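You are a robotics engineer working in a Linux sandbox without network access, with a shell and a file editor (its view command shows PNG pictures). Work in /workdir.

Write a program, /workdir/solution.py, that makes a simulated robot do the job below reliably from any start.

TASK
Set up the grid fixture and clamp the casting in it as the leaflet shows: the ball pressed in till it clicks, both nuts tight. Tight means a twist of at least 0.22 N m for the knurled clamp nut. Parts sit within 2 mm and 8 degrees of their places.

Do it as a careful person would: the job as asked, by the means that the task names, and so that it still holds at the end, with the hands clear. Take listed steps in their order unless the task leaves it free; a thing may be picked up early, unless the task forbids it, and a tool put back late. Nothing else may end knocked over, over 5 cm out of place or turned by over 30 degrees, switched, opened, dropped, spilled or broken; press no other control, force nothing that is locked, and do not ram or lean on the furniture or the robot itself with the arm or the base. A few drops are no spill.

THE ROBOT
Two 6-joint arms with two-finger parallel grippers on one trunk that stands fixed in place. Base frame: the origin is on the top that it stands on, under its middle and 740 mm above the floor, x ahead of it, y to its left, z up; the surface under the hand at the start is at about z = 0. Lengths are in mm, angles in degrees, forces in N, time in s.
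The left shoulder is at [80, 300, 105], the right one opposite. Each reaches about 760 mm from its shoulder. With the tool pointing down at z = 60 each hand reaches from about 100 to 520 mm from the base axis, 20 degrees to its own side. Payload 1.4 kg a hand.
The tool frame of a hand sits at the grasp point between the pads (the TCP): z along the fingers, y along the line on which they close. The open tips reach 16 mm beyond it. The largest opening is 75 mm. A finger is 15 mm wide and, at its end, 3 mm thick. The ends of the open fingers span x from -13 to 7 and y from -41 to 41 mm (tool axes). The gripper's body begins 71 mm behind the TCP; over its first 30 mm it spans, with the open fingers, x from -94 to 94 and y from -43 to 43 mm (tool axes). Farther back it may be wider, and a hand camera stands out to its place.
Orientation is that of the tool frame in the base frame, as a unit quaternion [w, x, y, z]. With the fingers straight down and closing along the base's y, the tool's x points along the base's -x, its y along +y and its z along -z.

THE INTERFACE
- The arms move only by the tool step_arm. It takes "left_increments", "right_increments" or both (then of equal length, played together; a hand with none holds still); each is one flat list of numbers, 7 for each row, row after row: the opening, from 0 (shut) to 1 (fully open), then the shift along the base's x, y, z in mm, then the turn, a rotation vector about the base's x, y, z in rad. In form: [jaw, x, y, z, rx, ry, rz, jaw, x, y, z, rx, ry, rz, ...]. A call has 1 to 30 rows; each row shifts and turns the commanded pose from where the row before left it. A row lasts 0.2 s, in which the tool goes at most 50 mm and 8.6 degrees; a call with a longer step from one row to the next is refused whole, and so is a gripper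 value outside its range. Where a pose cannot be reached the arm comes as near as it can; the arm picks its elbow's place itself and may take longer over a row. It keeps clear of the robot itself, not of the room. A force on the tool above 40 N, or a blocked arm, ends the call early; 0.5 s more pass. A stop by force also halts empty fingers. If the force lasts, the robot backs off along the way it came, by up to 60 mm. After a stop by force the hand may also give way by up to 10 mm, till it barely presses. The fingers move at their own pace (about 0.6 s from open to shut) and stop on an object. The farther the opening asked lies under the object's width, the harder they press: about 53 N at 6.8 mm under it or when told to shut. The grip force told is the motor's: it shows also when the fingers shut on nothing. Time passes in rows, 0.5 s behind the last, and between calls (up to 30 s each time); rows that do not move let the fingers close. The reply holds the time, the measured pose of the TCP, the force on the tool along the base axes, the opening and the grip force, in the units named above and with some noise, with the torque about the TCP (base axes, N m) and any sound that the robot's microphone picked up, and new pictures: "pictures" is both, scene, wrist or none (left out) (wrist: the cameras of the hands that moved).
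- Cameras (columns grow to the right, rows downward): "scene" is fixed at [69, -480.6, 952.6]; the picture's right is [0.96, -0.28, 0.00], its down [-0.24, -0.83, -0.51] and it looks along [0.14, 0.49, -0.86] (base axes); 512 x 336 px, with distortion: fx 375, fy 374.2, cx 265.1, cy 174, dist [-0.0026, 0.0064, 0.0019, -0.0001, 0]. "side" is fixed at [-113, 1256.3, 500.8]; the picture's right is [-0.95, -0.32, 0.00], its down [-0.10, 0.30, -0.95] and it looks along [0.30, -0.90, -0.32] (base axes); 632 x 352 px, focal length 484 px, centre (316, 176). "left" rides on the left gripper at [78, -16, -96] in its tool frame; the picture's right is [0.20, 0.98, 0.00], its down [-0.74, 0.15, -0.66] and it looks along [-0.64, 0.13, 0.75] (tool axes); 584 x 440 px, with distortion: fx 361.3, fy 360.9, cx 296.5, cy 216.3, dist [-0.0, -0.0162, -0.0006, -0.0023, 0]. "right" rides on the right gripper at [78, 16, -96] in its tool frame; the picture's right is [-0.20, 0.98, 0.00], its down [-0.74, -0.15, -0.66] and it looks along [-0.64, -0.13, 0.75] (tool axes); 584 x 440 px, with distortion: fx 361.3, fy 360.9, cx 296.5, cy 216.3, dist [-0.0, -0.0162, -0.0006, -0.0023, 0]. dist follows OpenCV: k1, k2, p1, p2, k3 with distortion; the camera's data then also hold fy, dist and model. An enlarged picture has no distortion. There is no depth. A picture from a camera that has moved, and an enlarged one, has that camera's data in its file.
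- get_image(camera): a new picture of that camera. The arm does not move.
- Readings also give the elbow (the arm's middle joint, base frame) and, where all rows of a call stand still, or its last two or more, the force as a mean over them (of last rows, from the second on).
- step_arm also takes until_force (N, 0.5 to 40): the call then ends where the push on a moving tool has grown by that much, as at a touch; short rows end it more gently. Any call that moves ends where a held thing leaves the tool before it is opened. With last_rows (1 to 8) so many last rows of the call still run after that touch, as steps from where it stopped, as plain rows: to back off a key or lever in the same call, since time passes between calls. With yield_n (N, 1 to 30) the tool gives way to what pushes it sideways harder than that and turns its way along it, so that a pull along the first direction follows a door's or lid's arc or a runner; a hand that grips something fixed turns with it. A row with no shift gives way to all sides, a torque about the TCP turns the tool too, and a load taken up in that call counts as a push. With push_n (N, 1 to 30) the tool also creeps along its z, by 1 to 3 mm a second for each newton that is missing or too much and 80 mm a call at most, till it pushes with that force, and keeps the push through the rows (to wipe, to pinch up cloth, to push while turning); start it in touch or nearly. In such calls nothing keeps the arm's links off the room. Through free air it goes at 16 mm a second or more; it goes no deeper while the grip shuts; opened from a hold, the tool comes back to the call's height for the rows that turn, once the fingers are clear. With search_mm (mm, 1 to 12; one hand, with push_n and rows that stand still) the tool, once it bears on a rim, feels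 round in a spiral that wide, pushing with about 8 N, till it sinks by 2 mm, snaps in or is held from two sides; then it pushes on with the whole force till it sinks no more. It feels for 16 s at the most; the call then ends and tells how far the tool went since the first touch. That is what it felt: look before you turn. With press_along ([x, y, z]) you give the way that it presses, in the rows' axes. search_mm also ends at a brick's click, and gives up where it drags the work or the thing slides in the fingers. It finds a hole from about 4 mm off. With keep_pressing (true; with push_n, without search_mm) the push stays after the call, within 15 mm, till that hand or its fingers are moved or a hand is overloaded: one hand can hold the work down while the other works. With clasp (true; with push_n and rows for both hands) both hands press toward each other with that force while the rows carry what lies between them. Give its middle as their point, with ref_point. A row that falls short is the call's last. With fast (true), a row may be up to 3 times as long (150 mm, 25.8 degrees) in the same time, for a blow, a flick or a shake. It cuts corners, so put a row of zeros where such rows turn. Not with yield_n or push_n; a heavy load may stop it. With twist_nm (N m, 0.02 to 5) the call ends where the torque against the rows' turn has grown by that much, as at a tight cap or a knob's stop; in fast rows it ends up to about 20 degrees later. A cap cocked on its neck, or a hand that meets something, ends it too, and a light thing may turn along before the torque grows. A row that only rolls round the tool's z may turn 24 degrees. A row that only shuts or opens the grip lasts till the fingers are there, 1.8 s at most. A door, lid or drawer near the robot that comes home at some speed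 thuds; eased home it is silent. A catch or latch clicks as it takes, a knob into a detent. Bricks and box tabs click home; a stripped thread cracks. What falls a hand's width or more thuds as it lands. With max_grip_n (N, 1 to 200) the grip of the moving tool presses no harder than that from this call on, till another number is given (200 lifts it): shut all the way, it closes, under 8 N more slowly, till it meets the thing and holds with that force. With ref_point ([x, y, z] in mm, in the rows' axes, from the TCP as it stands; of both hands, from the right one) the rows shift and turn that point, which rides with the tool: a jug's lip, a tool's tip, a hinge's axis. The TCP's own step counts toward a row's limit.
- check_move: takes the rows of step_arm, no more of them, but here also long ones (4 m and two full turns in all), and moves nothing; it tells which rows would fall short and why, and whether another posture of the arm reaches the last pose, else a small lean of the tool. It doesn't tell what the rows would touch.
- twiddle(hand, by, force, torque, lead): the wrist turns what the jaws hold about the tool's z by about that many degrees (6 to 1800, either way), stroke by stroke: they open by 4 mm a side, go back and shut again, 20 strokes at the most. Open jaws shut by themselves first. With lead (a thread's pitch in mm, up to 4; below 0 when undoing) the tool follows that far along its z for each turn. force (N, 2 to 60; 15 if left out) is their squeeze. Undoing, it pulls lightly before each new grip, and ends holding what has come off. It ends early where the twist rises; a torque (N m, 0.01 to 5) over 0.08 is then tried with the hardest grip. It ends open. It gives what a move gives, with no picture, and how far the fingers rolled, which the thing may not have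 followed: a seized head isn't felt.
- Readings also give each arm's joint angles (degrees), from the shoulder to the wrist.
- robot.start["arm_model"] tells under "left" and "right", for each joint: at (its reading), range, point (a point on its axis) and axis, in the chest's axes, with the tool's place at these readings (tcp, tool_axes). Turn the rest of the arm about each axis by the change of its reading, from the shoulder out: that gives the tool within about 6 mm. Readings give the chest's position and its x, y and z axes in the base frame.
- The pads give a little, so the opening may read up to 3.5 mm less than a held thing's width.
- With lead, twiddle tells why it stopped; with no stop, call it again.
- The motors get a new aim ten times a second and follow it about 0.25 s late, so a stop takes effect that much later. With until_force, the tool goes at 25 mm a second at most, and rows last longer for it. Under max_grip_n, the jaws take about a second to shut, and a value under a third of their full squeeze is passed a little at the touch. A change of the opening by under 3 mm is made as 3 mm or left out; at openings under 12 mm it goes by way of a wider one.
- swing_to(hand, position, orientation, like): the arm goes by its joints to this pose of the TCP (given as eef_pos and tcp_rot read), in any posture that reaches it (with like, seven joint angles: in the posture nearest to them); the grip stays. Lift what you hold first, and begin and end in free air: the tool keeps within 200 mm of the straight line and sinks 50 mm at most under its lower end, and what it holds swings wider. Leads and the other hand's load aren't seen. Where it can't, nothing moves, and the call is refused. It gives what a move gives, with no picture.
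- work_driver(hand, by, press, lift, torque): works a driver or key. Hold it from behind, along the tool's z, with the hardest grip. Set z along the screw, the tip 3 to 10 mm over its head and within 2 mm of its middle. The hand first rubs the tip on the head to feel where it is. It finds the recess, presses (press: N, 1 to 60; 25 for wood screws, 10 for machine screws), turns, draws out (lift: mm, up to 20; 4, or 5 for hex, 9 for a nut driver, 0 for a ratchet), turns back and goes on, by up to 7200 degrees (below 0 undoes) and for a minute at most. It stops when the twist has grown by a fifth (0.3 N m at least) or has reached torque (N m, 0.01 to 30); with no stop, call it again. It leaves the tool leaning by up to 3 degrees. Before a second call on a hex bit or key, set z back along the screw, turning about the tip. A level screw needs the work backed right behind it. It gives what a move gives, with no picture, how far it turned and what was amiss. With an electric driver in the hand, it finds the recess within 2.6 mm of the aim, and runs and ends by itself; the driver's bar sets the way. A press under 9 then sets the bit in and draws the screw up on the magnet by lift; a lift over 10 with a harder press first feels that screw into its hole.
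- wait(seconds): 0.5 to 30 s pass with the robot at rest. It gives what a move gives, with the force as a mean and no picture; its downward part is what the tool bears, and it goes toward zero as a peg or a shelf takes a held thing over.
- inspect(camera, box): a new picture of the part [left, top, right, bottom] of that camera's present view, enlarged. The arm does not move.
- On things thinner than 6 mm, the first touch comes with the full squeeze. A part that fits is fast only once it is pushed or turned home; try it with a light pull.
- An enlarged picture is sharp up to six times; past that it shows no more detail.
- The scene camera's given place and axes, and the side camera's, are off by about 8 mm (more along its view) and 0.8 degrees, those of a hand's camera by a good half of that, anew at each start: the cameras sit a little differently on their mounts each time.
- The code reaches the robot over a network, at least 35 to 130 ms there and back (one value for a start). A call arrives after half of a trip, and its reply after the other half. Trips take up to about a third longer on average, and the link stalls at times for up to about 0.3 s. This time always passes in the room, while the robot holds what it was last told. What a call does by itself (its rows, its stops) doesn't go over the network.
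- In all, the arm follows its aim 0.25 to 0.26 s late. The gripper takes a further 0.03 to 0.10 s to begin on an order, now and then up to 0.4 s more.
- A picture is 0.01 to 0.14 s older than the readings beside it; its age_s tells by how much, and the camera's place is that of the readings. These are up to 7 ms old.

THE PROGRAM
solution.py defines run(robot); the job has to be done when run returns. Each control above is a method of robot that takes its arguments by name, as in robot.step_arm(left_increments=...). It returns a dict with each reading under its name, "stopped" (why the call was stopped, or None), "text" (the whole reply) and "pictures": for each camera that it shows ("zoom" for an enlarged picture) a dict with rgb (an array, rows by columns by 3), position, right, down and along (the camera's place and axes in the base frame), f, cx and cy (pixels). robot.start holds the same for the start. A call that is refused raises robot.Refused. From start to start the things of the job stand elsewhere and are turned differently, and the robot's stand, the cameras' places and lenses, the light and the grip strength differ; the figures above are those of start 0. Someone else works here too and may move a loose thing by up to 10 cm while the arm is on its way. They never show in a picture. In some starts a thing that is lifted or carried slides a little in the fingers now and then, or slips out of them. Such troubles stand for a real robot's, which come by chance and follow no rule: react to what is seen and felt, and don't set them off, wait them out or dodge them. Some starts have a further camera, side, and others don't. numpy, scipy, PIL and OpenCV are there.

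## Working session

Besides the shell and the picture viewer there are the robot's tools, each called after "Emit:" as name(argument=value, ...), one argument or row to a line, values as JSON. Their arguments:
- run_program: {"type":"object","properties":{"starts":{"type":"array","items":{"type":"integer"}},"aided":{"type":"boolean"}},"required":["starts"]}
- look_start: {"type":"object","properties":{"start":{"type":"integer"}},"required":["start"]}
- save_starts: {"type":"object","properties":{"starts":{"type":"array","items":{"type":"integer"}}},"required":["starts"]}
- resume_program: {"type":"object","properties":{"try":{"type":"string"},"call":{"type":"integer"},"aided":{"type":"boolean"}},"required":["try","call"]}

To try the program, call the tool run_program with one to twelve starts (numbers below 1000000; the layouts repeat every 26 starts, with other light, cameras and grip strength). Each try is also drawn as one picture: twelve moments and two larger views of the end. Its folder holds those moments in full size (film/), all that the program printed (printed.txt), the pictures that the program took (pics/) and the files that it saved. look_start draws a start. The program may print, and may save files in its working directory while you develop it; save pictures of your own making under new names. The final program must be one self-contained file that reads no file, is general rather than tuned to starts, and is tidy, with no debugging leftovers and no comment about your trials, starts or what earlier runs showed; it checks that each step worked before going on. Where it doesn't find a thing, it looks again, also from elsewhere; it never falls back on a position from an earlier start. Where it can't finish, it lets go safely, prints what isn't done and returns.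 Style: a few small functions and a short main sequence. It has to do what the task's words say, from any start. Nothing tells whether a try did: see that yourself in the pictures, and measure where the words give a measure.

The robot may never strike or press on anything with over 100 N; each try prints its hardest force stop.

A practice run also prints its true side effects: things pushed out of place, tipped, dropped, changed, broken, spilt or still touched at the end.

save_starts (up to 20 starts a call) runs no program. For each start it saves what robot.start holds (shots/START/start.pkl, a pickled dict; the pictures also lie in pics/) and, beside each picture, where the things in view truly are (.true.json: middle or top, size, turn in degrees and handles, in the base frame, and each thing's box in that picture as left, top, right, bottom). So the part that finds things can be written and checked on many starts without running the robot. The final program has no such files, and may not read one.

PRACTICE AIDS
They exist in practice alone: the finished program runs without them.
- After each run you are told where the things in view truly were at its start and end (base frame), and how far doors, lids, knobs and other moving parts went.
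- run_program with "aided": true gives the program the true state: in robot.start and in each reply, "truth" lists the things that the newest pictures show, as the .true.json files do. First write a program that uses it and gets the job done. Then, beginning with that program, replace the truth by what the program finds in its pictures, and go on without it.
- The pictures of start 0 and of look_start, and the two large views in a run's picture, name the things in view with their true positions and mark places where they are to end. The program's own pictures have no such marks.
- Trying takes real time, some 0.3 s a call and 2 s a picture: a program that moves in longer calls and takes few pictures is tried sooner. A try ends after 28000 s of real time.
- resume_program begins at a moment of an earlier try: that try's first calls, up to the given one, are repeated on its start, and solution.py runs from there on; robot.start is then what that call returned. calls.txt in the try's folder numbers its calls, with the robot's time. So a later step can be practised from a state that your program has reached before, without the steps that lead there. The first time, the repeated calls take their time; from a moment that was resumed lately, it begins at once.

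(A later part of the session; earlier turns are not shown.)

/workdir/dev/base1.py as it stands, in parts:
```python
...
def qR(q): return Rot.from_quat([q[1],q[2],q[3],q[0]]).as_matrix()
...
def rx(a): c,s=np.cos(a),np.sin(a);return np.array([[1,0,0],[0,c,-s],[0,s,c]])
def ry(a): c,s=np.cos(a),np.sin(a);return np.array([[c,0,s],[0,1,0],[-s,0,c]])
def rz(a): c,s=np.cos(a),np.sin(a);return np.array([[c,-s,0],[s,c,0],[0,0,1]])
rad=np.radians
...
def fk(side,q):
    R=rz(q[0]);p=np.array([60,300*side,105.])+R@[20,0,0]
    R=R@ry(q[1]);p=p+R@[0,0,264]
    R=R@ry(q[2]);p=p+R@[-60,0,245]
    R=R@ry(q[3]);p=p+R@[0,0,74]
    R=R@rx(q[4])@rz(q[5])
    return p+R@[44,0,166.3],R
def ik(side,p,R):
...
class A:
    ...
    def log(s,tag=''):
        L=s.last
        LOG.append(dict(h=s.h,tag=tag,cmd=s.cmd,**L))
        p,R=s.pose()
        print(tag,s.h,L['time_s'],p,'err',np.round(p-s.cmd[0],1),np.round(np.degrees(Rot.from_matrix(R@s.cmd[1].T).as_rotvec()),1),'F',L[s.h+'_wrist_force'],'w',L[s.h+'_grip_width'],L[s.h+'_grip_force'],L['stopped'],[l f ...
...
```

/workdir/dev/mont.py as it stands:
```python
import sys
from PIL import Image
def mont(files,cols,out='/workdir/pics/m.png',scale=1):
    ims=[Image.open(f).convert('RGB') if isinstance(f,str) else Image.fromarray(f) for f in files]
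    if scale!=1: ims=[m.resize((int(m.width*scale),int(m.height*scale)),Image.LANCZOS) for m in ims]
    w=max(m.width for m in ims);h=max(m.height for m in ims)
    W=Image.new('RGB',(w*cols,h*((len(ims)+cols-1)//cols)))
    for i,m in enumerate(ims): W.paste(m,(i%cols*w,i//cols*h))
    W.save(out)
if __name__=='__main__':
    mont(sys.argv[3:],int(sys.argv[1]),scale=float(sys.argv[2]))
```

Emit:
run_program(
  starts=[0],
)

```text
start 0: the program ran to its end; ended at 99 s after 54 calls; force stops 0; side effects: none; picture: runs/005_start0/film.png
truly, at the start (base frame, mm): yellow rest pad middle [415.0, 449.0, 14.0], turned -64.0 degrees; yellow rest pad middle [190.0, 254.0, 14.0], turned -18.0 degrees; yellow rest pad middle [154.0, 162.0, 14.0], turned 31.0 degrees; blue locating pin middle [473.0, 181.0, 21.0], turned 113.0 degrees; blue locating pin middle [255.0, 358.0, 21.0], turned 153.0 degrees; red heel post middle [428.0, 298.0, 22.0], turned -160.0 degrees; red heel post middle [166.0, 434.0, 22.0], turned -19.0 degrees; bearing cover casting middle [490.0, -173.0, 13.0], turned 104.0 degrees; black strap clamp middle [194.0, -298.0, 6.0], turned -164.0 degrees; black strap clamp middle [189.0, -10.0, 6.0], turned 139.0 degrees; green tooling ball middle [514.0, 18.0, 9.0], turned 165.0 degrees; knurled clamp nut middle [359.0, -123.0, 10.0], turned 37.0 degrees; knurled clamp nut middle [482.0, -339.0, 10.0], turned -157.0 degrees; locator block middle [330.0, 360.0, 9.0], turned -90.0 degrees; fixture leaflet middle [662.0, 151.0, 133.0], turned -89.0 degrees
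truly, at the end (base frame, mm): yellow rest pad middle [415.0, 449.0, 14.0], turned -64.0 degrees; yellow rest pad middle [190.0, 254.0, 14.0], turned -18.0 degrees; yellow rest pad middle [154.0, 162.0, 14.0], turned 31.0 degrees; blue locating pin middle [473.0, 181.0, 21.0], turned 113.0 degrees; blue locating pin middle [255.0, 358.0, 21.0], turned 153.0 degrees; red heel post middle [428.0, 298.0, 22.0], turned -160.0 degrees; red heel post middle [166.0, 434.0, 22.0], turned -19.0 degrees; bearing cover casting middle [490.0, -173.0, 13.0], turned 104.0 degrees; black strap clamp middle [194.0, -298.0, 6.0], turned -164.0 degrees; black strap clamp middle [189.0, -10.0, 6.0], turned 139.0 degrees; green tooling ball middle [514.0, 18.0, 9.0], turned 165.0 degrees; knurled clamp nut middle [359.0, -123.0, 10.0], turned 37.0 degrees; knurled clamp nut middle [482.0, -339.0, 10.0], turned -157.0 degrees; locator block middle [330.0, 360.0, 9.0], turned -90.0 degrees; fixture leaflet middle [662.0, 151.0, 133.0], turned -89.0 degrees
7  0.2 -9. ] [-1.   0.2  0.6] F [-0.6, 0.8, -1.1] w 75.0 0.0 None []
cal right 65.5 [318.  -20.6 137.2] err [ 2.5  1.3 -1. ] [0.3 0.3 0.3] F [3.2, 1.3, 1.5] w 75.0 0.2 None []
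cal right 66.7 [277.2 -15.5 120.4] err [ 3.3  3.8 -0.3] [ 0.7 -0.1  0.5] F [3.8, 3.4, 2.1] w 75.0 0.0 None []
cal right 68.1 [335.  -75.2 142.4] err [ 3.2  1.1 -3.5] [-0.7 -0.5  0.2] F [1.8, 1.7, -0.5] w 75.0 0.1 None []
cal right 69.9 [305.5 -29.2 104.4] err [ 0.  -1.2  0.1] [0.6 0.1 0.2] F [0.2, 0.2, -0.1] w 75.0 0.0 None []
cal right 71.3 [299.9 -41.8 100.3] err [ 0.4 -0.2 -1.8] [-0.8 -0.2  0.6] F [3.1, 3.6, 2.3] w 75.0 0.1 None []
cal right 72.7 [300.4 -63.4 118.7] err [-0.7 -1.1 -0.2] [-0.1 -0.9  0.5] F [-3.4, -2.7, -2.7] w 75.0 0.1 None []
cal right 74.3 [351.2  62.  104.2] err [ 0.6 -1.3  3.1] [0.7 0.3 0.3] F [-2.5, -3.1, -1.3] w 75.0 0.2 None []
cal right 75.9 [266.8   8.1 167.9] err [ 2.3  4.7 -3.2] [0.7 0.4 0.6] F [3.7, 6.5, 3.5] w 75.0 0.1 None []
cal right 78.1 [348.9  -2.  117.1] err [-3.9 -3.6  2.6] [-0.8 -0.1  0.6] F [-2.6, -2.3, 0.4] w 75.0 0.0 None []
cal right 80.0 [221.9  59.1 154.1] err [ 0.   1.9 -4.4] [-0.3  0.7  0.4] F [-0.5, -0.9, -1.1] w 75.0 0.1 None []
cal right 82.0 [266.2   4.2 118.8] err [ 0.4  0.1 -1.6] [-0.8 -0.3  0.2] F [3.6, 3.5, 1.3] w 75.0 0.0 None []
cal right 83.3 [271.6  38.7 174.8] err [ 2.1 -3.7  0.6] [-0.  -1.1 -0.1] F [-2.4, -2.9, -2.4] w 75.0 0.1 None []
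cal right 85.0 [287.4 -28.7 155. ] err [ 0.2  5.1 -2.2] [0.4 0.2 0.9] F [4.9, 3.6, 3.3] w 75.0 0.2 None []
cal right 86.4 [273.   58.4 161.3] err [-2.9 -3.4  0.7] [-0.4  0.6  0.3] F [-1.2, -2.8, -2.1] w 75.0 0.1 None []
cal right 87.8 [323.7  53.7 122.4] err [-0.9  0.2  7. ] [ 0.8 -0.2  0.5] F [0.9, -0.2, 2.3] w 75.0 0.1 None []
cal right 89.4 [209.2  82.4 154.9] err [-0.3  0.8 -8.9] [-0.8  0.7  0.5] F [0.6, -0.8, -2.0] w 75.0 0.1 None []
cal right 91.1 [322.   53.9 115.4] err [-1.1 -4.3  2.6] [-0.4 -0.6  0.2] F [-1.5, -2.1, -2.3] w 75.0 0.1 None []
cal right 92.3 [290.6  97.7 118.3] err [-1.5  0.   1.3] [0.8 0.1 0.6] F [-0.9, -5.6, -2.4] w 75.0 0.0 None []
cal right 93.7 [197.3  76.6 155.1] err [ 0.6  0.2 -4.3] [-0.8  0.7  0. ] F [1.8, 4.8, 1.5] w 75.0 0.1 None []
cal right 95.1 [264.4  60.8 110.7] err [-3.4  0.7  5.4] [0.3 0.3 0.9] F [0.0, 0.3, 2.2] w 75.0 0.0 None []
cal right 96.3 [282.7  45.4 126.2] err [-0.9 -1.8  2.7] [ 0.1 -0.6  0.8] F [-1.7, -3.8, -1.6] w 75.0 0.2 None []
 right 99.2 [ 400.7 -296.5  124.8] err [ 3.5 -1.5 -4.1] [-0.8 -0.1 -0.8] F [2.6, 0.5, -0.5] w 75.0 0.1 None []
```

```bash
cd /workdir; d=$(ls -d runs/* | tail -1); head -12 $d/printed.txt; python3 dev/mont.py 6 0.42 $(ls $d/pics/0*_left.png | head -24)
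```

```text
cal left 3.4 [328.5 117.9 151.7] err [ 1.5  2.1 -1.5] [0.8 0.2 0.2] F [3.5, -0.8, 2.2] w 75.0 0.0 None []
cal left 5.0 [368.3 207.5 115.8] err [-2.7 -0.5 -1. ] [ 0.8 -0.1 -0.1] F [-5.6, -2.1, -0.7] w 75.0 0.0 None []
cal left 7.2 [368.8 156.9 124.8] err [ 0.3 -0.5  1.6] [-0.6 -0.6  0.5] F [-2.5, 1.1, -1.6] w 75.0 0.0 None []
cal left 8.8 [314.4 113.2 133.8] err [ 0.3  0.  -2.3] [0.9 0.7 0.1] F [3.1, -2.4, 1.7] w 75.0 0.0 None []
cal left 11.2 [272.5  95.7 127.3] err [ 0.4 -0.3 -1.1] [-0.   0.5  0.4] F [1.5, -1.8, 1.9] w 75.0 0.1 None []
cal left 13.3 [307.3 119.8 150.7] err [-1.   0.5 -1.6] [ 0.5 -0.4 -0.2] F [-3.7, -0.5, -0.7] w 75.0 0.1 None []
cal left 15.9 [307.8  49.3 125. ] err [0.  0.5 0.9] [-0.7 -0.1  0.4] F [-1.9, 3.5, -0.6] w 75.0 0.0 None []
cal left 17.1 [330.   99.1 111.7] err [ 0.6  0.1 -0.6] [ 0.6 -0.3  0.2] F [2.2, -1.9, 0.9] w 75.0 0.0 None []
cal left 18.7 [305.5  28.  107.6] err [1.  0.9 1.2] [-0.6 -0.7  0.4] F [-1.2, 3.9, -2.6] w 75.0 0.0 None []
cal left 20.1 [353.5  90.8 122.2] err [ 0.6  0.7 -7.8] [0.9 0.4 0.1] F [-1.5, 0.9, -1.3] w 75.0 0.0 None []
cal left 21.6 [309.9 176.1 115.8] err [ 0.4 -0.3 -0.7] [0.4 0.3 0.1] F [2.2, -1.1, 0.7] w 75.0 0.0 None []
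cal left 23.6 [267.6  95.5 134.9] err [-0.5  0.7 -1.4] [-0.9  0.3  0.3] F [-0.8, 1.8, -1.0] w 75.0 0.0 None []
```

View /workdir/pics/m.png

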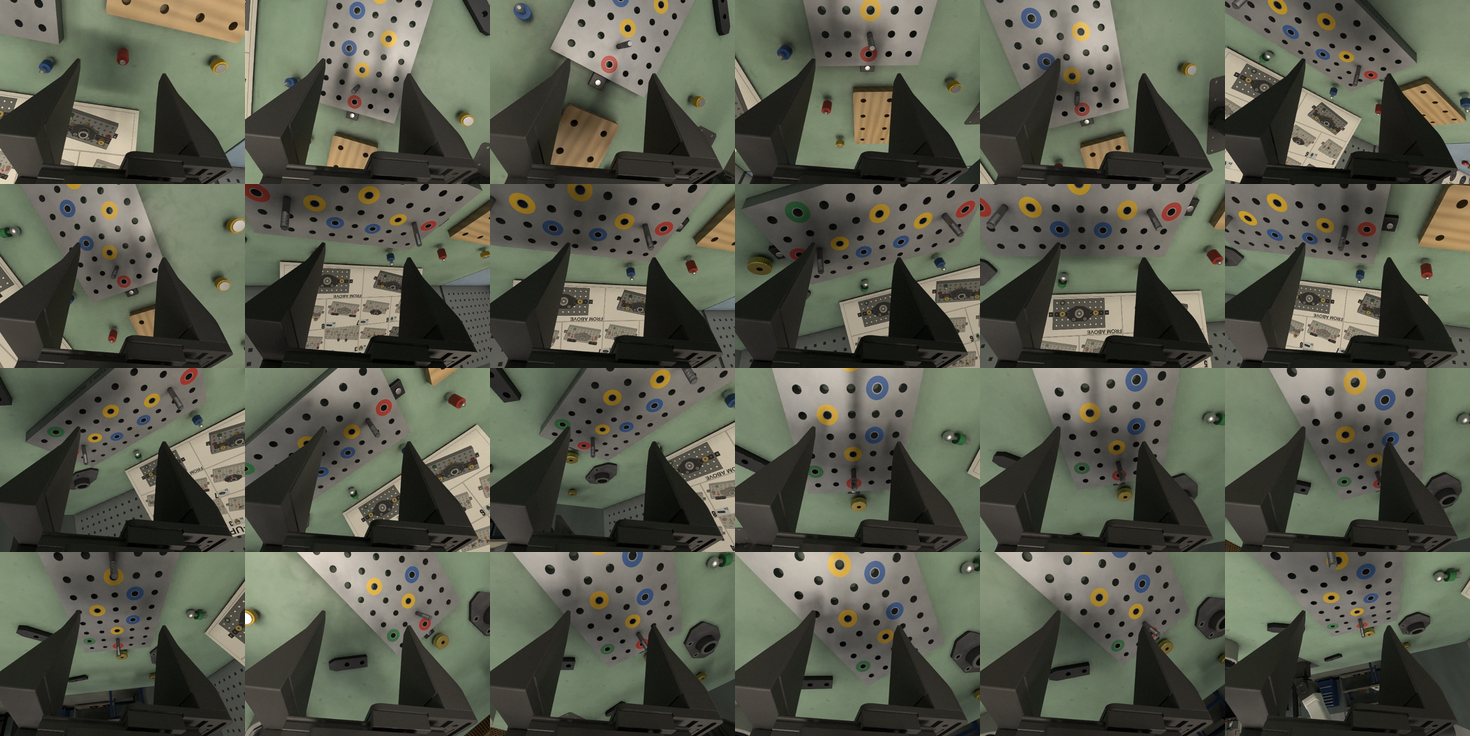

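```bash
cd /workdir/dev; cat > pnp0.py <<'E'
import numpy as np,cv2,pickle,itertools
from base1 import *
PITCH=30.;TOP=20.
GRID=np.array([(i,j) for i in range(-4,5) for j in range(-2,3) if not(abs(i)==3 and j==0)])
RING={(4,0):'r',(-4,0):'r',(2,0):'y',(-2,0):'y',(0,-1):'y',(1,1):'b',(-1,1):'b',(3,-2):'g'}
GC=[RING.get(tuple(g),'') for g in GRID]
class Pic:
    def __init__(s,d):
        s.f=d['f'];s.K=np.array([[d['f'],0,d['cx']],[0,d.get('fy',d['f']),d['cy']],[0,0,1]])
        s.rgb=d['rgb'] if d.get('dist') is None else cv2.undistort(d['rgb'],s.K,np.array(d['dist'],float))
        s.R=Rot.from_matrix(np.array([d['right'],d['down'],d['along']]).T).as_matrix();s.t=np.array(d['position'],float)
    def proj(s,P):
        c=(np.asarray(P)-s.t)@s.R@s.K.T;return c[...,:2]/c[...,2:]
    def ray(s,uv):
        uv=np.asarray(uv,float);return np.concatenate([uv,np.ones(uv.shape[:-1]+(1,))],-1)@np.linalg.inv(s.K).T@s.R.T
    def onz(s,uv,z):
        r=s.ray(uv);return s.t+r*((z-s.t[2])/r[...,2:])
def blobs(p):
    V=cv2.GaussianBlur(p.rgb.max(2).astype(np.float32),(0,0),.7)
    k=int(p.f/8)|1
    bg=cv2.morphologyEx(V,cv2.MORPH_CLOSE,np.ones((k,k),np.uint8))
    out=[]
    for c in cv2.findContours((V<.6*bg).astype(np.uint8),cv2.RETR_LIST,cv2.CHAIN_APPROX_NONE)[0]:
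        if len(c)<12: continue
        e=cv2.fitEllipse(c);a=cv2.contourArea(c)
        if a<12 or abs(a/(np.pi/4*e[1][0]*e[1][1]+1e-9)-1)>.06 or e[1][0]<.3*e[1][1]: continue
        x,y,w,h=cv2.boundingRect(c)
        if x<=1 or y<=1 or x+w>=V.shape[1]-1 or y+h>=V.shape[0]-1: continue
        pts=np.array(e[0])+(c[:,0]-e[0])*2.1
        pts=np.clip(pts.round().astype(int),0,[V.shape[1]-1,V.shape[0]-1])
        col=np.median(p.rgb[pts[:,1],pts[:,0]],0)
        H,S,_=cv2.cvtColor(col.astype(np.uint8)[None,None],cv2.COLOR_RGB2HSV)[0,0]
        lab='' if S<75 else 'r' if H<10 or H>165 else 'y' if H<35 else 'g' if H<90 else 'b'
        out.append((e[0],lab,e[1][1]))
    return out
def match(p,B):
    uv=np.array([b[0] for b in B]);lab=np.array([b[1] for b in B]);W=p.onz(uv,TOP)[:,:2]
    best=(0,)
    G3=np.c_[GRID*PITCH,np.zeros(len(GRID))];gc=np.array(GC)
    for i in np.where(lab!='')[0]:
        for j in range(len(B)):
            d=W[j]-W[i];n=np.linalg.norm(d)
            if not .75*PITCH<n<1.3*PITCH: continue
            for g in np.where(gc==lab[i])[0]:
                for e in [1,1j,-1,-1j]:
                    a=complex(*d)/e
                    z=((W-W[i])@[1,1j])/a+complex(*GRID[g]);g2=np.c_[z.real,z.imag]
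                    for it,lim in enumerate([1.6,2.6,4,9]):
                        D=np.linalg.norm(g2[:,None]-GRID,axis=2);k=D.argmin(1)
                        ok=(D.min(1)<(.3 if it<3 else .1))&(np.linalg.norm(g2-GRID[g],axis=1)<lim)&(gc[k]==lab)
                        if ok.sum()<4: break
                        if it<3:
                            M=np.c_[W,np.ones(len(W))]
                            if it==0: g2=M@np.linalg.lstsq(M[ok],GRID[k[ok]],rcond=None)[0]
                            else:
                                H=cv2.findHomography(uv[ok],GRID[k[ok]].astype(float))[0]
                                if H is None: ok[:]=False;break
                                g2=cv2.perspectiveTransform(uv[None],H)[0]
                    sc=ok.sum()+3*(lab[ok]!='').sum()
                    if ok.sum()>=7 and sc>best[0]: best=(sc,uv[ok],G3[k[ok]])
    if not best[0]: return None
    _,r,t=cv2.solvePnP(best[2],best[1],p.K,None,flags=cv2.SOLVEPNP_IPPE)
    _,r,t=cv2.solvePnP(best[2],best[1],p.K,None,r,t,True)
    e=cv2.projectPoints(best[2],r,t,p.K,None)[0][:,0]-best[1]
    R=cv2.Rodrigues(r)[0]
    return R.T,-R.T@t[:,0],np.sqrt((e**2).mean()),best[1],best[2]
if __name__=='__main__':
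    import sys
    np.set_printoptions(precision=1,suppress=True,linewidth=150)
    out=[]
    for L in pickle.load(open(sys.argv[1]+'/log.pkl','rb')):
        if L['tag']!='cal': continue
        p=Pic(L['pictures'][L['h']]);B=blobs(p);m=match(p,B)
        if m is None: print('fail',len(B));continue
        Rp=p.R@m[0].T;tp=p.t-Rp@m[1]
        print(L['h'],len(m[3]),round(m[2],2),tp,Rot.from_matrix(Rp).as_euler('ZYX',degrees=True))
        out.append(dict(h=L['h'],R=m[0],t=m[1],uv=m[3],G=m[4],K=p.K,Rr=p.R,tr=p.t,**{k[len(L['h'])+1:]:v for k,v in L.items() if k.startswith(L['h']+'_')},cmd=L['cmd']))
    pickle.dump(out,open(sys.argv[1]+'/pnp.pkl','wb'))
    print(L['pictures'].keys(), {k:v for k,v in pickle.load(open('../shots/0/start.pkl','rb'))['pictures']['left'].items() if k!='rgb'})
E
python3 pnp0.py ../runs/005_start0
```

```text
left 26 0.13 [353.5  62.5  14. ] [-89.5   0.1  -1.2]
left 17 0.09 [350.7  61.7  12.6] [-89.6   0.5  -1.7]
left 14 0.19 [350.1  65.9  15. ] [-90.    0.3  -1.1]
left 24 0.1 [349.4  64.2  15.2] [-89.6   0.2  -1.4]
left 30 0.1 [354.5  65.9  15.7] [-89.9  -0.   -0.7]
left 27 0.09 [350.   64.   14.8] [-89.5   0.3  -1.6]
left 30 0.11 [354.2  67.3  18.7] [-90.1   0.   -0.7]
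left 26 0.09 [352.3  67.2  16.8] [-89.7   0.1  -1. ]
left 35 0.09 [350.3  67.1  19. ] [-90.    0.2  -1. ]
left 22 0.06 [349.4  66.8  18. ] [-89.6   0.2  -1.3]
left 28 0.07 [349.9  65.   13.5] [-89.6   0.2  -1.6]
left 31 0.1 [351.8  68.7  15.7] [-89.8   0.3  -1. ]
left 24 0.08 [350.5  71.3  16.1] [-89.7   0.7  -1.2]
left 30 0.1 [348.3  67.8  15.1] [-89.7   0.4  -1.4]
left 24 0.14 [347.9  72.1  20.2] [-90.    1.4  -1.2]
left 24 0.11 [349.3  71.1  19.2] [-89.9   1.1  -1. ]
left 26 0.1 [350.7  73.1  17.2] [-89.5   1.1  -1. ]
left 26 0.09 [347.4  69.6  13.4] [-89.6   1.   -1.6]
left 25 0.22 [355.5  74.4  19.3] [-89.8   1.1  -0.2]
left 25 0.08 [352.2  73.   16. ] [-89.3   1.   -0.9]
left 27 0.09 [352.5  73.6  17.5] [-89.5   1.2  -0.6]
left 26 0.09 [353.5  72.6  16.7] [-89.5   1.   -0.6]
left 25 0.09 [346.8  68.7  12.3] [-89.7   1.2  -1.7]
left 28 0.08 [353.2  72.3  14.5] [-89.5   1.   -0.6]
left 34 0.08 [348.8  73.   13.8] [-89.6   1.3  -1.3]
left 32 0.09 [357.6  74.8  15.3] [-89.3   0.8  -0.4]
right 28 0.08 [342.5  58.3  15. ] [-85.2  -1.5  -1.2]
right 35 0.08 [355.9  47.   17.7] [-85.7  -6.1  -1.3]
right 30 0.08 [349.4  52.9  14. ] [-85.4  -3.1  -1.3]
right 26 0.09 [356.5  54.8  18.2] [-85.3  -5.1  -1. ]
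right 24 0.08 [350.   52.4  15.4] [-85.8  -2.1  -0.7]
right 24 0.1 [350.1  53.3  12.6] [-85.6  -2.7  -0.4]
right 25 0.07 [352.3  54.4  13.7] [-85.4  -3.5  -0.3]
right 22 0.09 [344.8  50.8   9.3] [-85.9  -2.9  -0.8]
right 29 0.09 [347.1  55.2  17.1] [-84.8  -2.8  -1.5]
right 24 0.09 [349.7  53.3  10.5] [-85.9  -3.3  -0.6]
right 26 0.07 [345.1  55.7  14.7] [-85.7  -1.8  -1.1]
right 23 0.07 [355.2  52.6  21.3] [-85.4  -2.   -0.6]
right 30 0.1 [353.9  46.9  19.1] [-85.3  -4.1  -0.7]
right 29 0.08 [346.1  48.6  19.5] [-85.3  -2.9  -1.7]
right 37 0.1 [360.7  49.1  25.1] [-85.4  -5.   -0.6]
right 34 0.08 [352.7  50.6  11.9] [-86.2  -3.9  -0.1]
right 40 0.07 [350.7  49.9  18.8] [-85.3  -3.1  -0.8]
right 30 0.11 [341.1  48.4  15.6] [-85.4  -3.2  -1.9]
right 40 0.12 [351.5  50.   18.5] [-85.3  -3.7  -0.8]
right 27 0.08 [349.8  46.5  18.5] [-85.4  -4.8  -1.5]
right 34 0.1 [360.1  48.3  23.4] [-85.6  -5.3  -0.3]
right 30 0.09 [348.9  48.4  20.1] [-85.3  -4.1  -2.1]
right 34 0.15 [355.2  48.1  24.8] [-85.3  -5.1  -1.6]
right 30 0.08 [360.5  48.2  22.1] [-85.9  -5.6  -0. ]
right 30 0.08 [355.9  48.1  17.2] [-86.1  -5.9  -0.9]
right 28 0.08 [350.6  46.9  18.6] [-85.6  -5.3  -2.3]
dict_keys([]) {'position': array([319.2, 278.4, 222.5]), 'right': array([-0.2,  1. , -0. ]), 'down': array([0.7, 0.2, 0.6]), 'along': array([ 0.6,  0.1, -0.8]), 'f': 361.3, 'cx': 296.5, 'cy': 216.3, 'fy': 360.9, 'dist': array([-0., -0., -0., -0.,  0.]), 'model': 'radial', 'age_s': 0.091}
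```

```bash
cd /workdir/dev; cat > fit0.py <<'E'
import numpy as np,pickle,sys
from base1 import *
from scipy.optimize import least_squares
np.set_printoptions(precision=2,suppress=True,linewidth=170)
D=pickle.load(open(sys.argv[1]+'/pnp.pkl','rb'))
def chain(side,q):
    A=[];P=[]
    R=rz(q[0]);p=np.array([60,300*side,105.]);A.append(R[:,2]);P.append(p);p=p+R@[20,0,0]
    A.append(R[:,1]);P.append(p);R=R@ry(q[1]);p=p+R@[0,0,264]
    A.append(R[:,1]);P.append(p);R=R@ry(q[2]);p=p+R@[-60,0,245]
    A.append(R[:,1]);P.append(p);R=R@ry(q[3]);p=p+R@[0,0,74]
    A.append(R[:,0]);P.append(p);R=R@rx(q[4])
    A.append(R[:,2]);P.append(p);R=R@rz(q[5])
    return np.array(A),np.array(P),p+R@[44,0,166.3],R
def grav(side,q):
    A,P,p,R=chain(side,q)
    M=[(1,1.3,(P[1]+P[2])/2),(2,1.0,(P[2]+P[3])/2),(3,.45,(P[3]+P[4])/2),(4,.4,P[4]),(5,.6,P[4]+R@[0,0,60])]
    return np.array([sum(A[j]@np.cross((c-P[j])/1000,[0,0,-9.81*m]) for k,m,c in M if k>=j) for j in range(6)])
for d in D:
    d['side']=1 if d['h']=='left' else -1
    Rt=qR(d['tcp_rot']);p=np.array(d['eef_pos'])
    # camera reading is finer than the tool's
    d['q']=ik(d['side'],p,Rt);d['g']=grav(d['side'],d['q']);d['Rm']=Rt.T@d['Rr'];d['tm']=Rt.T@(d['tr']-p)
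    d['dq']=ik(d['side'],*d['cmd'])-d['q']
for h in ['left','right']:
    print(np.mean([d['tm'] for d in D if d['h']==h],0),np.std([d['tm'] for d in D if d['h']==h],0))
def res(x,mode):
    out=[]
    Rp=rz(x[2]);tp=np.array([x[0],x[1],x[3]])
    for d in D:
        y=x[5:35] if d['side']==1 else x[35:65]
        dq=y[:6].copy()
        if mode>0: dq+=y[12:18]*d['g']
        if mode>1: dq+=y[18:24]*np.tanh(d['g']/.1)
        if mode>2: dq+=y[24:30]*np.tanh(d['dq']/.002)
        p,R=fk(d['side'],d['q']+rad(dq))
        Rc=R@Rot.from_rotvec(rad(y[9:12])).as_matrix()@d['Rm'];tc=p+R@(d['tm']+y[6:9])
        # plate pose seen
        Rs=Rc@d['R'].T;ts=tc-Rs@d['t']*x[4]
        out.append(np.r_[ts-tp,np.degrees(Rot.from_matrix(Rs@Rp.T).as_rotvec())*3])
    return np.array(out)
pri=np.r_[1e3,1e3,1e3,1e3,1e3,np.tile(np.r_[[3]*6,[4]*3,[.5]*3,[1]*6,[1]*6,[1]*6],2)]
for mode in range(4):
    x0=np.zeros(65);x0[:5]=350,60,-1.57,20,1
    r=least_squares(lambda x:np.r_[res(x,mode).ravel()/.5,(x-x0)/pri],x0)
    x=r.x;e=res(x,mode)
    print(mode,x[:5]*[1,1,57.3,1,30],'rms',np.sqrt((e[:26]**2).mean(0))/[1,1,1,3,3,3],np.sqrt((e[26:]**2).mean(0))/[1,1,1,3,3,3])
    print(x[5:35].reshape(5,6)[:mode+2]);print(x[35:].reshape(5,6)[:mode+2])
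print(np.array([d['g'] for d in D])[::6])
print(np.degrees([d['dq'] for d in D])[::4])
E
python3 fit0.py ../runs/005_start0
```

```text
[ 78.05 -16.42 -96.77] [0.79 0.59 0.26]
[ 78.9   16.29 -96.26] [0.51 1.15 0.22]
0 [362.87  71.28 -89.1   22.04  30.25] rms [0.94 0.92 1.21 0.28 0.32 0.16] [0.72 0.85 0.52 0.14 0.14 0.16]
[[ 1.82  0.37 -0.5  -1.03  0.51  1.18]
 [ 0.22  0.51 -5.98 -0.47 -0.22  0.04]]
[[ 0.21  0.48 -0.62 -3.59 -0.27  4.16]
 [-0.62  0.   -0.98 -0.01  0.43  0.08]]
1 [363.55  69.67 -89.27  21.01  30.31] rms [0.84 0.79 1.07 0.26 0.23 0.16] [0.73 0.81 0.49 0.12 0.14 0.16]
[[ 1.62  0.49 -3.43 -1.33  0.46  1.17]
 [ 0.52  0.74 -6.42 -0.43 -0.27  0.04]
 [ 0.    0.03  0.58  0.19 -1.49  0.  ]]
[[ 0.06  0.04  0.6  -3.85 -0.24  4.16]
 [-0.35 -0.1  -0.83 -0.04  0.41  0.09]
 [ 0.    0.03 -0.16  0.32  0.46  0.  ]]
2 [363.52  69.78 -89.26  20.66  30.29] rms [0.77 0.79 1.08 0.25 0.23 0.16] [0.74 0.8  0.48 0.12 0.14 0.16]
[[ 1.62  0.48 -2.65 -1.45  0.46  1.16]
 [ 0.49  0.78 -6.4  -0.44 -0.28  0.03]
 [ 0.    0.02  0.51 -0.31 -1.87 -0.  ]
 [-0.    0.05 -0.29  0.19  0.06  0.  ]]
[[ 0.07  0.05  0.55 -4.07 -0.25  4.16]
 [-0.38 -0.13 -0.56 -0.04  0.4   0.09]
 [ 0.    0.03 -0.15  0.26  0.14 -0.  ]
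 [-0.    0.01  0.06  0.2   0.06  0.  ]]
3 [363.71  69.92 -89.28  21.68  30.11] rms [0.59 0.61 1.03 0.24 0.21 0.12] [0.54 0.58 0.46 0.11 0.13 0.07]
[[ 1.61  0.58 -2.92 -1.34  0.48  1.28]
 [ 0.01  0.96 -5.91 -0.42 -0.27  0.03]
 [-0.    0.02  0.53 -0.64 -2.04 -0.  ]
 [-0.    0.06 -0.32  0.23  0.   -0.  ]
 [-0.16  0.03  0.06  0.02 -0.13 -0.18]]
[[ 0.07  0.16  0.25 -3.86 -0.24  4.19]
 [-1.24 -0.22  0.4  -0.03  0.4   0.11]
 [-0.    0.02 -0.14  0.28 -0.61  0.  ]
 [-0.    0.02  0.03  0.15  0.13  0.  ]
 [-0.15 -0.02 -0.02 -0.02 -0.09 -0.04]]
[[ 0.    3.7   5.23  0.41 -0.12  0.  ]
 [ 0.    7.59  4.87  0.04  0.17 -0.  ]
 [ 0.    6.64  4.79 -0.03  0.12 -0.  ]
 [ 0.    5.34  4.91  0.09  0.14 -0.  ]
 [ 0.    5.81  4.86  0.05 -0.04  0.  ]
 [ 0.    6.94  5.23  0.41  0.12  0.  ]
 [ 0.    6.16  5.11  0.28  0.12  0.  ]
 [ 0.    8.12  5.01  0.34  0.04  0.  ]
 [ 0.    9.92  4.88  0.16 -0.12 -0.  ]]
[[-0.14 -0.42  0.42 -0.49  0.71 -0.15]
 [-0.22 -0.46  0.24 -0.18 -0.34  0.24]
 [-0.15  0.82 -0.87  0.82  0.19  0.28]
 [ 0.23  1.05 -1.1   0.85  0.4   0.02]
 [ 0.12 -0.84  0.64 -0.7   0.29 -0.  ]
 [-0.04  0.78 -1.08  0.82 -0.42  0.05]
 [ 0.05  0.84 -1.    0.49  0.35  0.07]
 [-0.34 -0.79  0.52 -0.6  -0.51  0.34]
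 [ 0.39 -0.47  0.26  0.83  0.67  0.66]
 [-0.26  0.81 -0.98  0.71 -0.58  0.37]
 [ 0.16 -0.66  0.08  0.28  0.71  0.52]
 [ 0.07  0.31 -0.16 -0.84  0.28  0.29]
 [ 0.03  1.23 -1.79  1.4   0.55  0.56]]
```

```bash
cd /workdir/dev; cat >> fit0.py <<'E'
R0={h:Rot.from_matrix([d['Rm'] for d in D if d['h']==h]).mean().as_matrix() for h in ['left','right']}
for d,ee in list(zip(D,e))[::2]:
    print(d['tm'],np.degrees(Rot.from_matrix(d['Rm']@R0[d['h']].T).as_rotvec()),np.degrees(d['q']).round(0),ee/[1,1,1,3,3,3])
E
python3 fit0.py ../runs/005_start0 | tail -26
```

```text
[ 79.09 -15.9  -96.66] [-0.11  0.09  0.03] [ -17.  -11.  118.   53.   21. -112.] [ 0.05  0.14 -0.97 -0.14 -0.01 -0.1 ]
[ 79.02 -15.83 -96.86] [-0.09  0.09  0.03] [-18.  16.  87.  80.  -0. -96.] [-0.73  0.61 -1.03 -0.33  0.3  -0.06]
[ 79.1  -16.83 -96.81] [-0.05 -0.   -0.01] [-45.  -5. 108.  63. -16. -73.] [ 0.61 -0.51  0.05 -0.21  0.18  0.16]
[ 78.6  -16.86 -97.17] [-0.01 -0.02  0.01] [-53.  20.  82.  76. -30. -61.] [ 1.1  -0.47  0.82 -0.14  0.25  0.04]
[ 78.47 -17.25 -97.14] [-0.02 -0.01  0.  ] [-52.  27.  75.  75. -17. -28.] [ 0.65 -0.51  0.91 -0.18  0.21 -0.03]
[ 78.76 -17.35 -96.75] [-0.06  0.02  0.  ] [-24.  -5. 111.  57.   1. -13.] [-1.09  0.57 -1.87  0.12  0.26  0.13]
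[ 77.95 -17.16 -97.05] [ 0.   -0.03  0.03] [-43.  13.  92.  76. -20.  -0.] [ 0.35  0.1  -0.02  0.12  0.18 -0.24]
[ 77.31 -16.72 -96.64] [-0.06 -0.02  0.02] [-47.  31.  72.  80.  -7.  54.] [-0.51 -0.03  0.31 -0.2   0.41 -0.13]
[ 77.13 -16.5  -96.79] [-0.01 -0.04 -0.07] [-46.  13.  96.  68.  -5.  71.] [-0.17  0.07  0.69 -0.19  0.17 -0.14]
[ 77.47 -15.87 -97.05] [ 0.05 -0.08  0.02] [-66.   3. 101.  72. -23.  76.] [ 0.66 -1.38  2.07 -0.07  0.11 -0.06]
[ 77.31 -15.99 -96.89] [ 0.   -0.04  0.04] [-49.  11. 100.  64. -10.  84.] [ 0.26  0.46  0.86 -0.2   0.17  0.09]
[ 76.92 -16.37 -96.31] [ 0.03  0.   -0.06] [-23.   1. 105.  62.  25.  92.] [-0.87 -0.15 -1.11 -0.25  0.07 -0.19]
[ 77.43 -16.06 -96.93] [ 0.   -0.02 -0.07] [-30.   7.  93.  78.   7. 112.] [-0.22  0.69 -0.26 -0.23  0.25  0.  ]
[ 78.51  17.58 -96.18] [-0.07  0.02 -0.04] [ 38.   7.  98.  64. -25. -94.] [-0.61 -0.15 -0.61  0.12  0.07  0.09]
[ 78.56  17.84 -95.96] [-0.06 -0.03  0.09] [ 52.   8.  96.  60.  -6. -85.] [-0.31  0.15 -0.29  0.05  0.   -0.02]
[ 79.24  17.68 -96.59] [-0.02 -0.03  0.02] [ 43.  12.  89.  59. -21. -69.] [ 0.1  -0.77 -0.41  0.12  0.02 -0.04]
[ 79.02  17.63 -96.37] [-0.08 -0.1  -0.06] [ 57.   2. 106.  49.  -4. -62.] [ 0.33  0.34  0.62  0.15 -0.09 -0.03]
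[ 78.95  17.43 -95.76] [ 0.02 -0.03  0.01] [ 52.  18.  88.  66.  -4. -57.] [-0.27  0.74  0.07  0.06 -0.03  0.15]
[ 79.64  17.   -96.27] [-0.06 -0.01  0.06] [ 40.   8.  98.  61. -21. -51.] [-0.05 -0.01 -0.48  0.09  0.05  0.  ]
[ 79.63  16.89 -96.3 ] [0.01 0.07 0.04] [ 61.  18.  74.  73.   8. -14.] [ 0.56 -1.29  0.47  0.08 -0.07 -0.12]
[ 79.61  16.06 -96.25] [-0.06 -0.01  0.05] [73. 29. 61. 81. 23. 26.] [ 1.41  0.35  0.28  0.14  0.15 -0.06]
[ 79.33  15.55 -96.47] [ 0.07  0.   -0.02] [51. 23. 67. 75. -7. 35.] [ 0.28 -0.55 -0.12  0.1   0.12  0.05]
[ 78.71  14.96 -96.09] [ 0.07 -0.01  0.04] [53. 21. 72. 71. -2. 69.] [-0.13  0.52 -0.09  0.18  0.12  0.13]
[ 79.03  14.97 -96.28] [ 0.01 -0.04 -0.04] [72. 20. 74. 71. 22. 74.] [ 0.82  0.46  0.57  0.13  0.16 -0.01]
[ 78.76  14.96 -96.35] [0.06 0.1  0.07] [62. 39. 53. 81. 21. 83.] [-0.34  0.43  0.22  0.04  0.19  0.07]
[ 78.6   14.99 -95.95] [ 0.03 -0.03  0.02] [65. 16. 92. 56. 25. 94.] [ 0.31  0.74  0.52 -0.03  0.05 -0.09]
```

```bash
cd /workdir/dev; cat > fit1.py <<'E'
exec(open('fit0.py').read().split('def res')[0])
for h in ['left','right']:
    Dh=[d for d in D if d['h']==h]
    # tr = p + Rt@m + w
    A_=np.vstack([np.c_[qR(d['tcp_rot']),np.eye(3)] for d in Dh]);b=np.concatenate([d['tr']-d['eef_pos'] for d in Dh])
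    x=np.linalg.lstsq(A_,b,rcond=None)[0];print(h,x,np.std(A_@x-b))
    Rm=Rot.from_matrix([d['Rm'] for d in Dh]).mean().as_matrix();print(Rm.round(4).tolist())
    for d in Dh:
        d['Rm']=Rm;d['tm']=x[:3];Rt=d['Rr']@Rm.T
        d['q']=ik(d['side'],(d['tr']-x[3:]-Rt@x[:3]),Rt)
exec('def res'+open('fit0.py').read().split('def res')[1].split('print(np.array([d')[0])
for d,ee in list(zip(D,e))[:26]:
    print(np.degrees(d['q']).round(0),np.degrees(d['dq']),d['g'][3:5],ee/[1,1,1,3,3,3])
E
python3 fit1.py ../runs/005_start0
```

```text
[ 78.05 -16.42 -96.77] [0.79 0.59 0.26]
[ 78.9   16.29 -96.26] [0.51 1.15 0.22]
left [ 78.25 -16.28 -96.41  -0.57  -0.85   0.33] 0.1432079802022103
[[0.2037, -0.7384, -0.6428], [0.979, 0.1538, 0.1336], [0.0002, -0.6566, 0.7543]]
right [ 78.22  16.29 -96.49  -0.74  -1.05  -0.67] 0.15029602476482637
[[-0.2027, -0.7388, -0.6427], [0.9792, -0.153, -0.1329], [-0.0001, -0.6563, 0.7545]]
0 [363.55  72.41 -89.07  22.31  30.25] rms [0.93 0.92 1.22 0.28 0.32 0.16] [0.71 0.85 0.53 0.14 0.15 0.16]
[[ 1.87  0.35 -0.6  -0.91  0.51  1.22]
 [ 0.21  0.45 -6.05 -0.47 -0.23  0.02]]
[[ 0.23  0.49 -0.54 -3.67 -0.28  4.11]
 [-0.61  0.05 -0.88 -0.01  0.43  0.11]]
1 [364.15  70.86 -89.23  21.33  30.31] rms [0.84 0.78 1.07 0.26 0.23 0.16] [0.73 0.81 0.51 0.12 0.15 0.16]
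[[ 1.67  0.44 -3.44 -1.22  0.46  1.2 ]
 [ 0.49  0.69 -6.59 -0.43 -0.27  0.01]
 [ 0.    0.03  0.57  0.18 -1.51 -0.  ]]
[[ 0.09  0.05  0.75 -3.93 -0.25  4.13]
 [-0.34 -0.06 -0.67 -0.04  0.41  0.12]
 [ 0.    0.03 -0.18  0.35  0.5   0.  ]]
2 [364.13  70.97 -89.22  20.96  30.29] rms [0.77 0.78 1.08 0.25 0.23 0.16] [0.74 0.8  0.5  0.12 0.15 0.16]
[[ 1.67  0.43 -2.67 -1.35  0.46  1.19]
 [ 0.46  0.73 -6.56 -0.44 -0.28  0.01]
 [-0.    0.03  0.5  -0.32 -1.89  0.  ]
 [-0.    0.05 -0.3   0.18  0.06  0.  ]]
[[ 0.1   0.06  0.68 -4.16 -0.25  4.13]
 [-0.37 -0.1  -0.38 -0.04  0.4   0.12]
 [ 0.    0.03 -0.17  0.29  0.12 -0.  ]
 [ 0.    0.01  0.08  0.21  0.07  0.  ]]
3 [364.31  71.13 -89.24  21.98  30.1 ] rms [0.59 0.6  1.03 0.24 0.21 0.12] [0.54 0.56 0.47 0.1  0.13 0.07]
[[ 1.66  0.52 -2.94 -1.24  0.48  1.31]
 [-0.02  0.91 -6.06 -0.42 -0.27  0.01]
 [-0.    0.02  0.52 -0.65 -2.06  0.  ]
 [-0.    0.06 -0.33  0.23  0.01 -0.  ]
 [-0.16  0.03  0.06  0.01 -0.13 -0.18]]
[[ 0.1   0.17  0.37 -3.95 -0.24  4.17]
 [-1.23 -0.21  0.58 -0.03  0.39  0.12]
 [ 0.    0.02 -0.16  0.31 -0.64  0.  ]
 [ 0.    0.02  0.04  0.17  0.14  0.  ]
 [-0.15 -0.03 -0.02 -0.02 -0.09 -0.04]]
[ -17.  -11.  118.   53.   21. -112.] [-0.14 -0.42  0.42 -0.49  0.71 -0.15] [ 0.41 -0.12] [ 0.08  0.17 -0.98 -0.15 -0.03 -0.1 ]
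[   7.    8.  109.   68.   33. -104.] [ 0.34  0.76 -0.7   0.35  0.76  0.37] [-0.12 -0.19] [-0.41  1.09 -2.38  0.07 -0.17 -0.04]
[-18.  16.  87.  80.  -0. -96.] [-0.11  0.7  -0.57  0.62 -0.38  0.37] [-0.05  0.  ] [-0.75  0.6  -1.03 -0.32  0.3  -0.06]
[-17.  13.  96.  79.  22. -84.] [ 0.24 -0.73  0.52 -0.55  0.57  0.45] [-0.15 -0.13] [ 0.57 -1.   -0.39 -0.61  0.08 -0.02]
[-45.  -5. 108.  63. -16. -73.] [-0.22 -0.46  0.24 -0.18 -0.34  0.24] [0.29 0.1 ] [ 0.59 -0.5   0.04 -0.21  0.18  0.16]
[-19.   5.  99.  74.  18. -73.] [ 0.26  0.36 -0.53  0.42  0.59 -0.02] [ 0.06 -0.11] [-0.53 -0.63 -0.64 -0.24  0.45 -0.18]
[-53.  20.  82.  76. -30. -61.] [-0.22  0.55 -0.44  0.39 -0.34  0.18] [0.04 0.17] [ 1.07 -0.45  0.82 -0.14  0.25  0.04]
[-40.  15.  89.  69. -17. -43.] [ 0.23 -0.35  0.26 -0.22  0.68  0.38] [0.13 0.11] [-0.2   0.64 -0.55  0.1   0.19  0.04]
[-52.  27.  75.  75. -17. -28.] [-0.15  0.82 -0.87  0.82  0.19  0.28] [0.06 0.1 ] [ 0.65 -0.52  0.92 -0.17  0.21 -0.03]
[-36.  26.  72.  79.  -8. -27.] [ 0.09 -0.74 -0.79  0.65  0.53  0.12] [0.06 0.05] [-0.2   0.61 -0.09 -0.17  0.28 -0.  ]
[-24.  -5. 111.  57.   1. -13.] [ 0.21 -0.52  0.38 -0.3   0.38  0.25] [ 0.37 -0.01] [-1.11  0.53 -1.85  0.12  0.25  0.13]
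[-55.   1. 102.  64. -20.  -6.] [-0.44  0.58 -0.77  0.69 -0.79  0.03] [0.27 0.11] [ 0.47 -0.98  0.63 -0.22  0.22  0.07]
[-43.  13.  92.  76. -20.   0.] [ 0.23  1.05 -1.1   0.85  0.4   0.02] [-0.03  0.12] [ 0.35  0.07 -0.03  0.12  0.18 -0.24]
[-46.   3.  99.  61.  -4.  14.] [-0.3  -0.68  0.62 -0.7   0.15  0.05] [0.36 0.02] [-0.05 -0.11 -0.25 -0.3   0.16  0.11]
[-47.  31.  72.  80.  -7.  54.] [-0.26  0.91 -0.89  0.65 -0.58  0.31] [-0.06  0.04] [-0.5  -0.04  0.33 -0.2   0.41 -0.13]
[-50.  22.  84.  74.  -6.  59.] [-0.26 -0.74  0.36 -0.3   0.36  0.19] [0.03 0.04] [ 0.32 -0.34  1.01 -0.27  0.17 -0.07]
[-46.  13.  96.  68.  -5.  71.] [ 0.12 -0.84  0.64 -0.7   0.29 -0.  ] [0.06 0.03] [-0.14  0.05  0.69 -0.19  0.17 -0.14]
[-28.   4. 100.  64.  12.  72.] [ 0.01 -0.71  0.56 -0.71  0.06  0.12] [ 0.26 -0.07] [-0.97  0.89 -1.36 -0.26  0.21  0.13]
[-66.   3. 101.  72. -22.  76.] [-0.42  1.04 -0.37  0.87 -0.65  0.06] [0.09 0.14] [ 0.68 -1.37  2.06 -0.08  0.11 -0.06]
[-49.   4. 105.  57.  -6.  76.] [ 0.25 -0.15  0.29 -0.32  0.48  0.27] [0.28 0.03] [ 0.15  0.45  0.37 -0.19  0.05  0.22]
[-49.  11. 100.  64. -10.  84.] [-0.04  0.78 -1.08  0.82 -0.42  0.05] [0.13 0.06] [ 0.29  0.43  0.86 -0.2   0.17  0.09]
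[-56.  -2. 112.  55. -13.  85.] [-0.47 -0.6   0.36 -0.31 -0.87  0.27] [0.3  0.07] [-0.02 -0.18  1.09 -0.32  0.13  0.2 ]
[-23.   1. 105.  62.  25.  91.] [ 0.17  0.38 -0.48  0.15  0.33 -0.02] [ 0.25 -0.15] [-0.85 -0.16 -1.12 -0.25  0.06 -0.18]
[-48.  -9. 121.  54.  -8.  97.] [-0.31 -0.47  0.39 -0.45 -0.35  0.16] [0.32 0.04] [-0.37 -0.21  0.94 -0.3   0.05  0.18]
[-30.   7.  93.  78.   7. 112.] [ 0.05  0.84 -1.    0.49  0.35  0.07] [ 0.05 -0.04] [-0.25  0.7  -0.26 -0.24  0.24  0.  ]
[-57. -20. 115.  67. -18. 112.] [-0.42 -0.45  0.38 -0.5  -0.54 -0.42] [0.39 0.1 ] [ 1.11 -0.02  1.3  -0.17  0.12  0.04]
```

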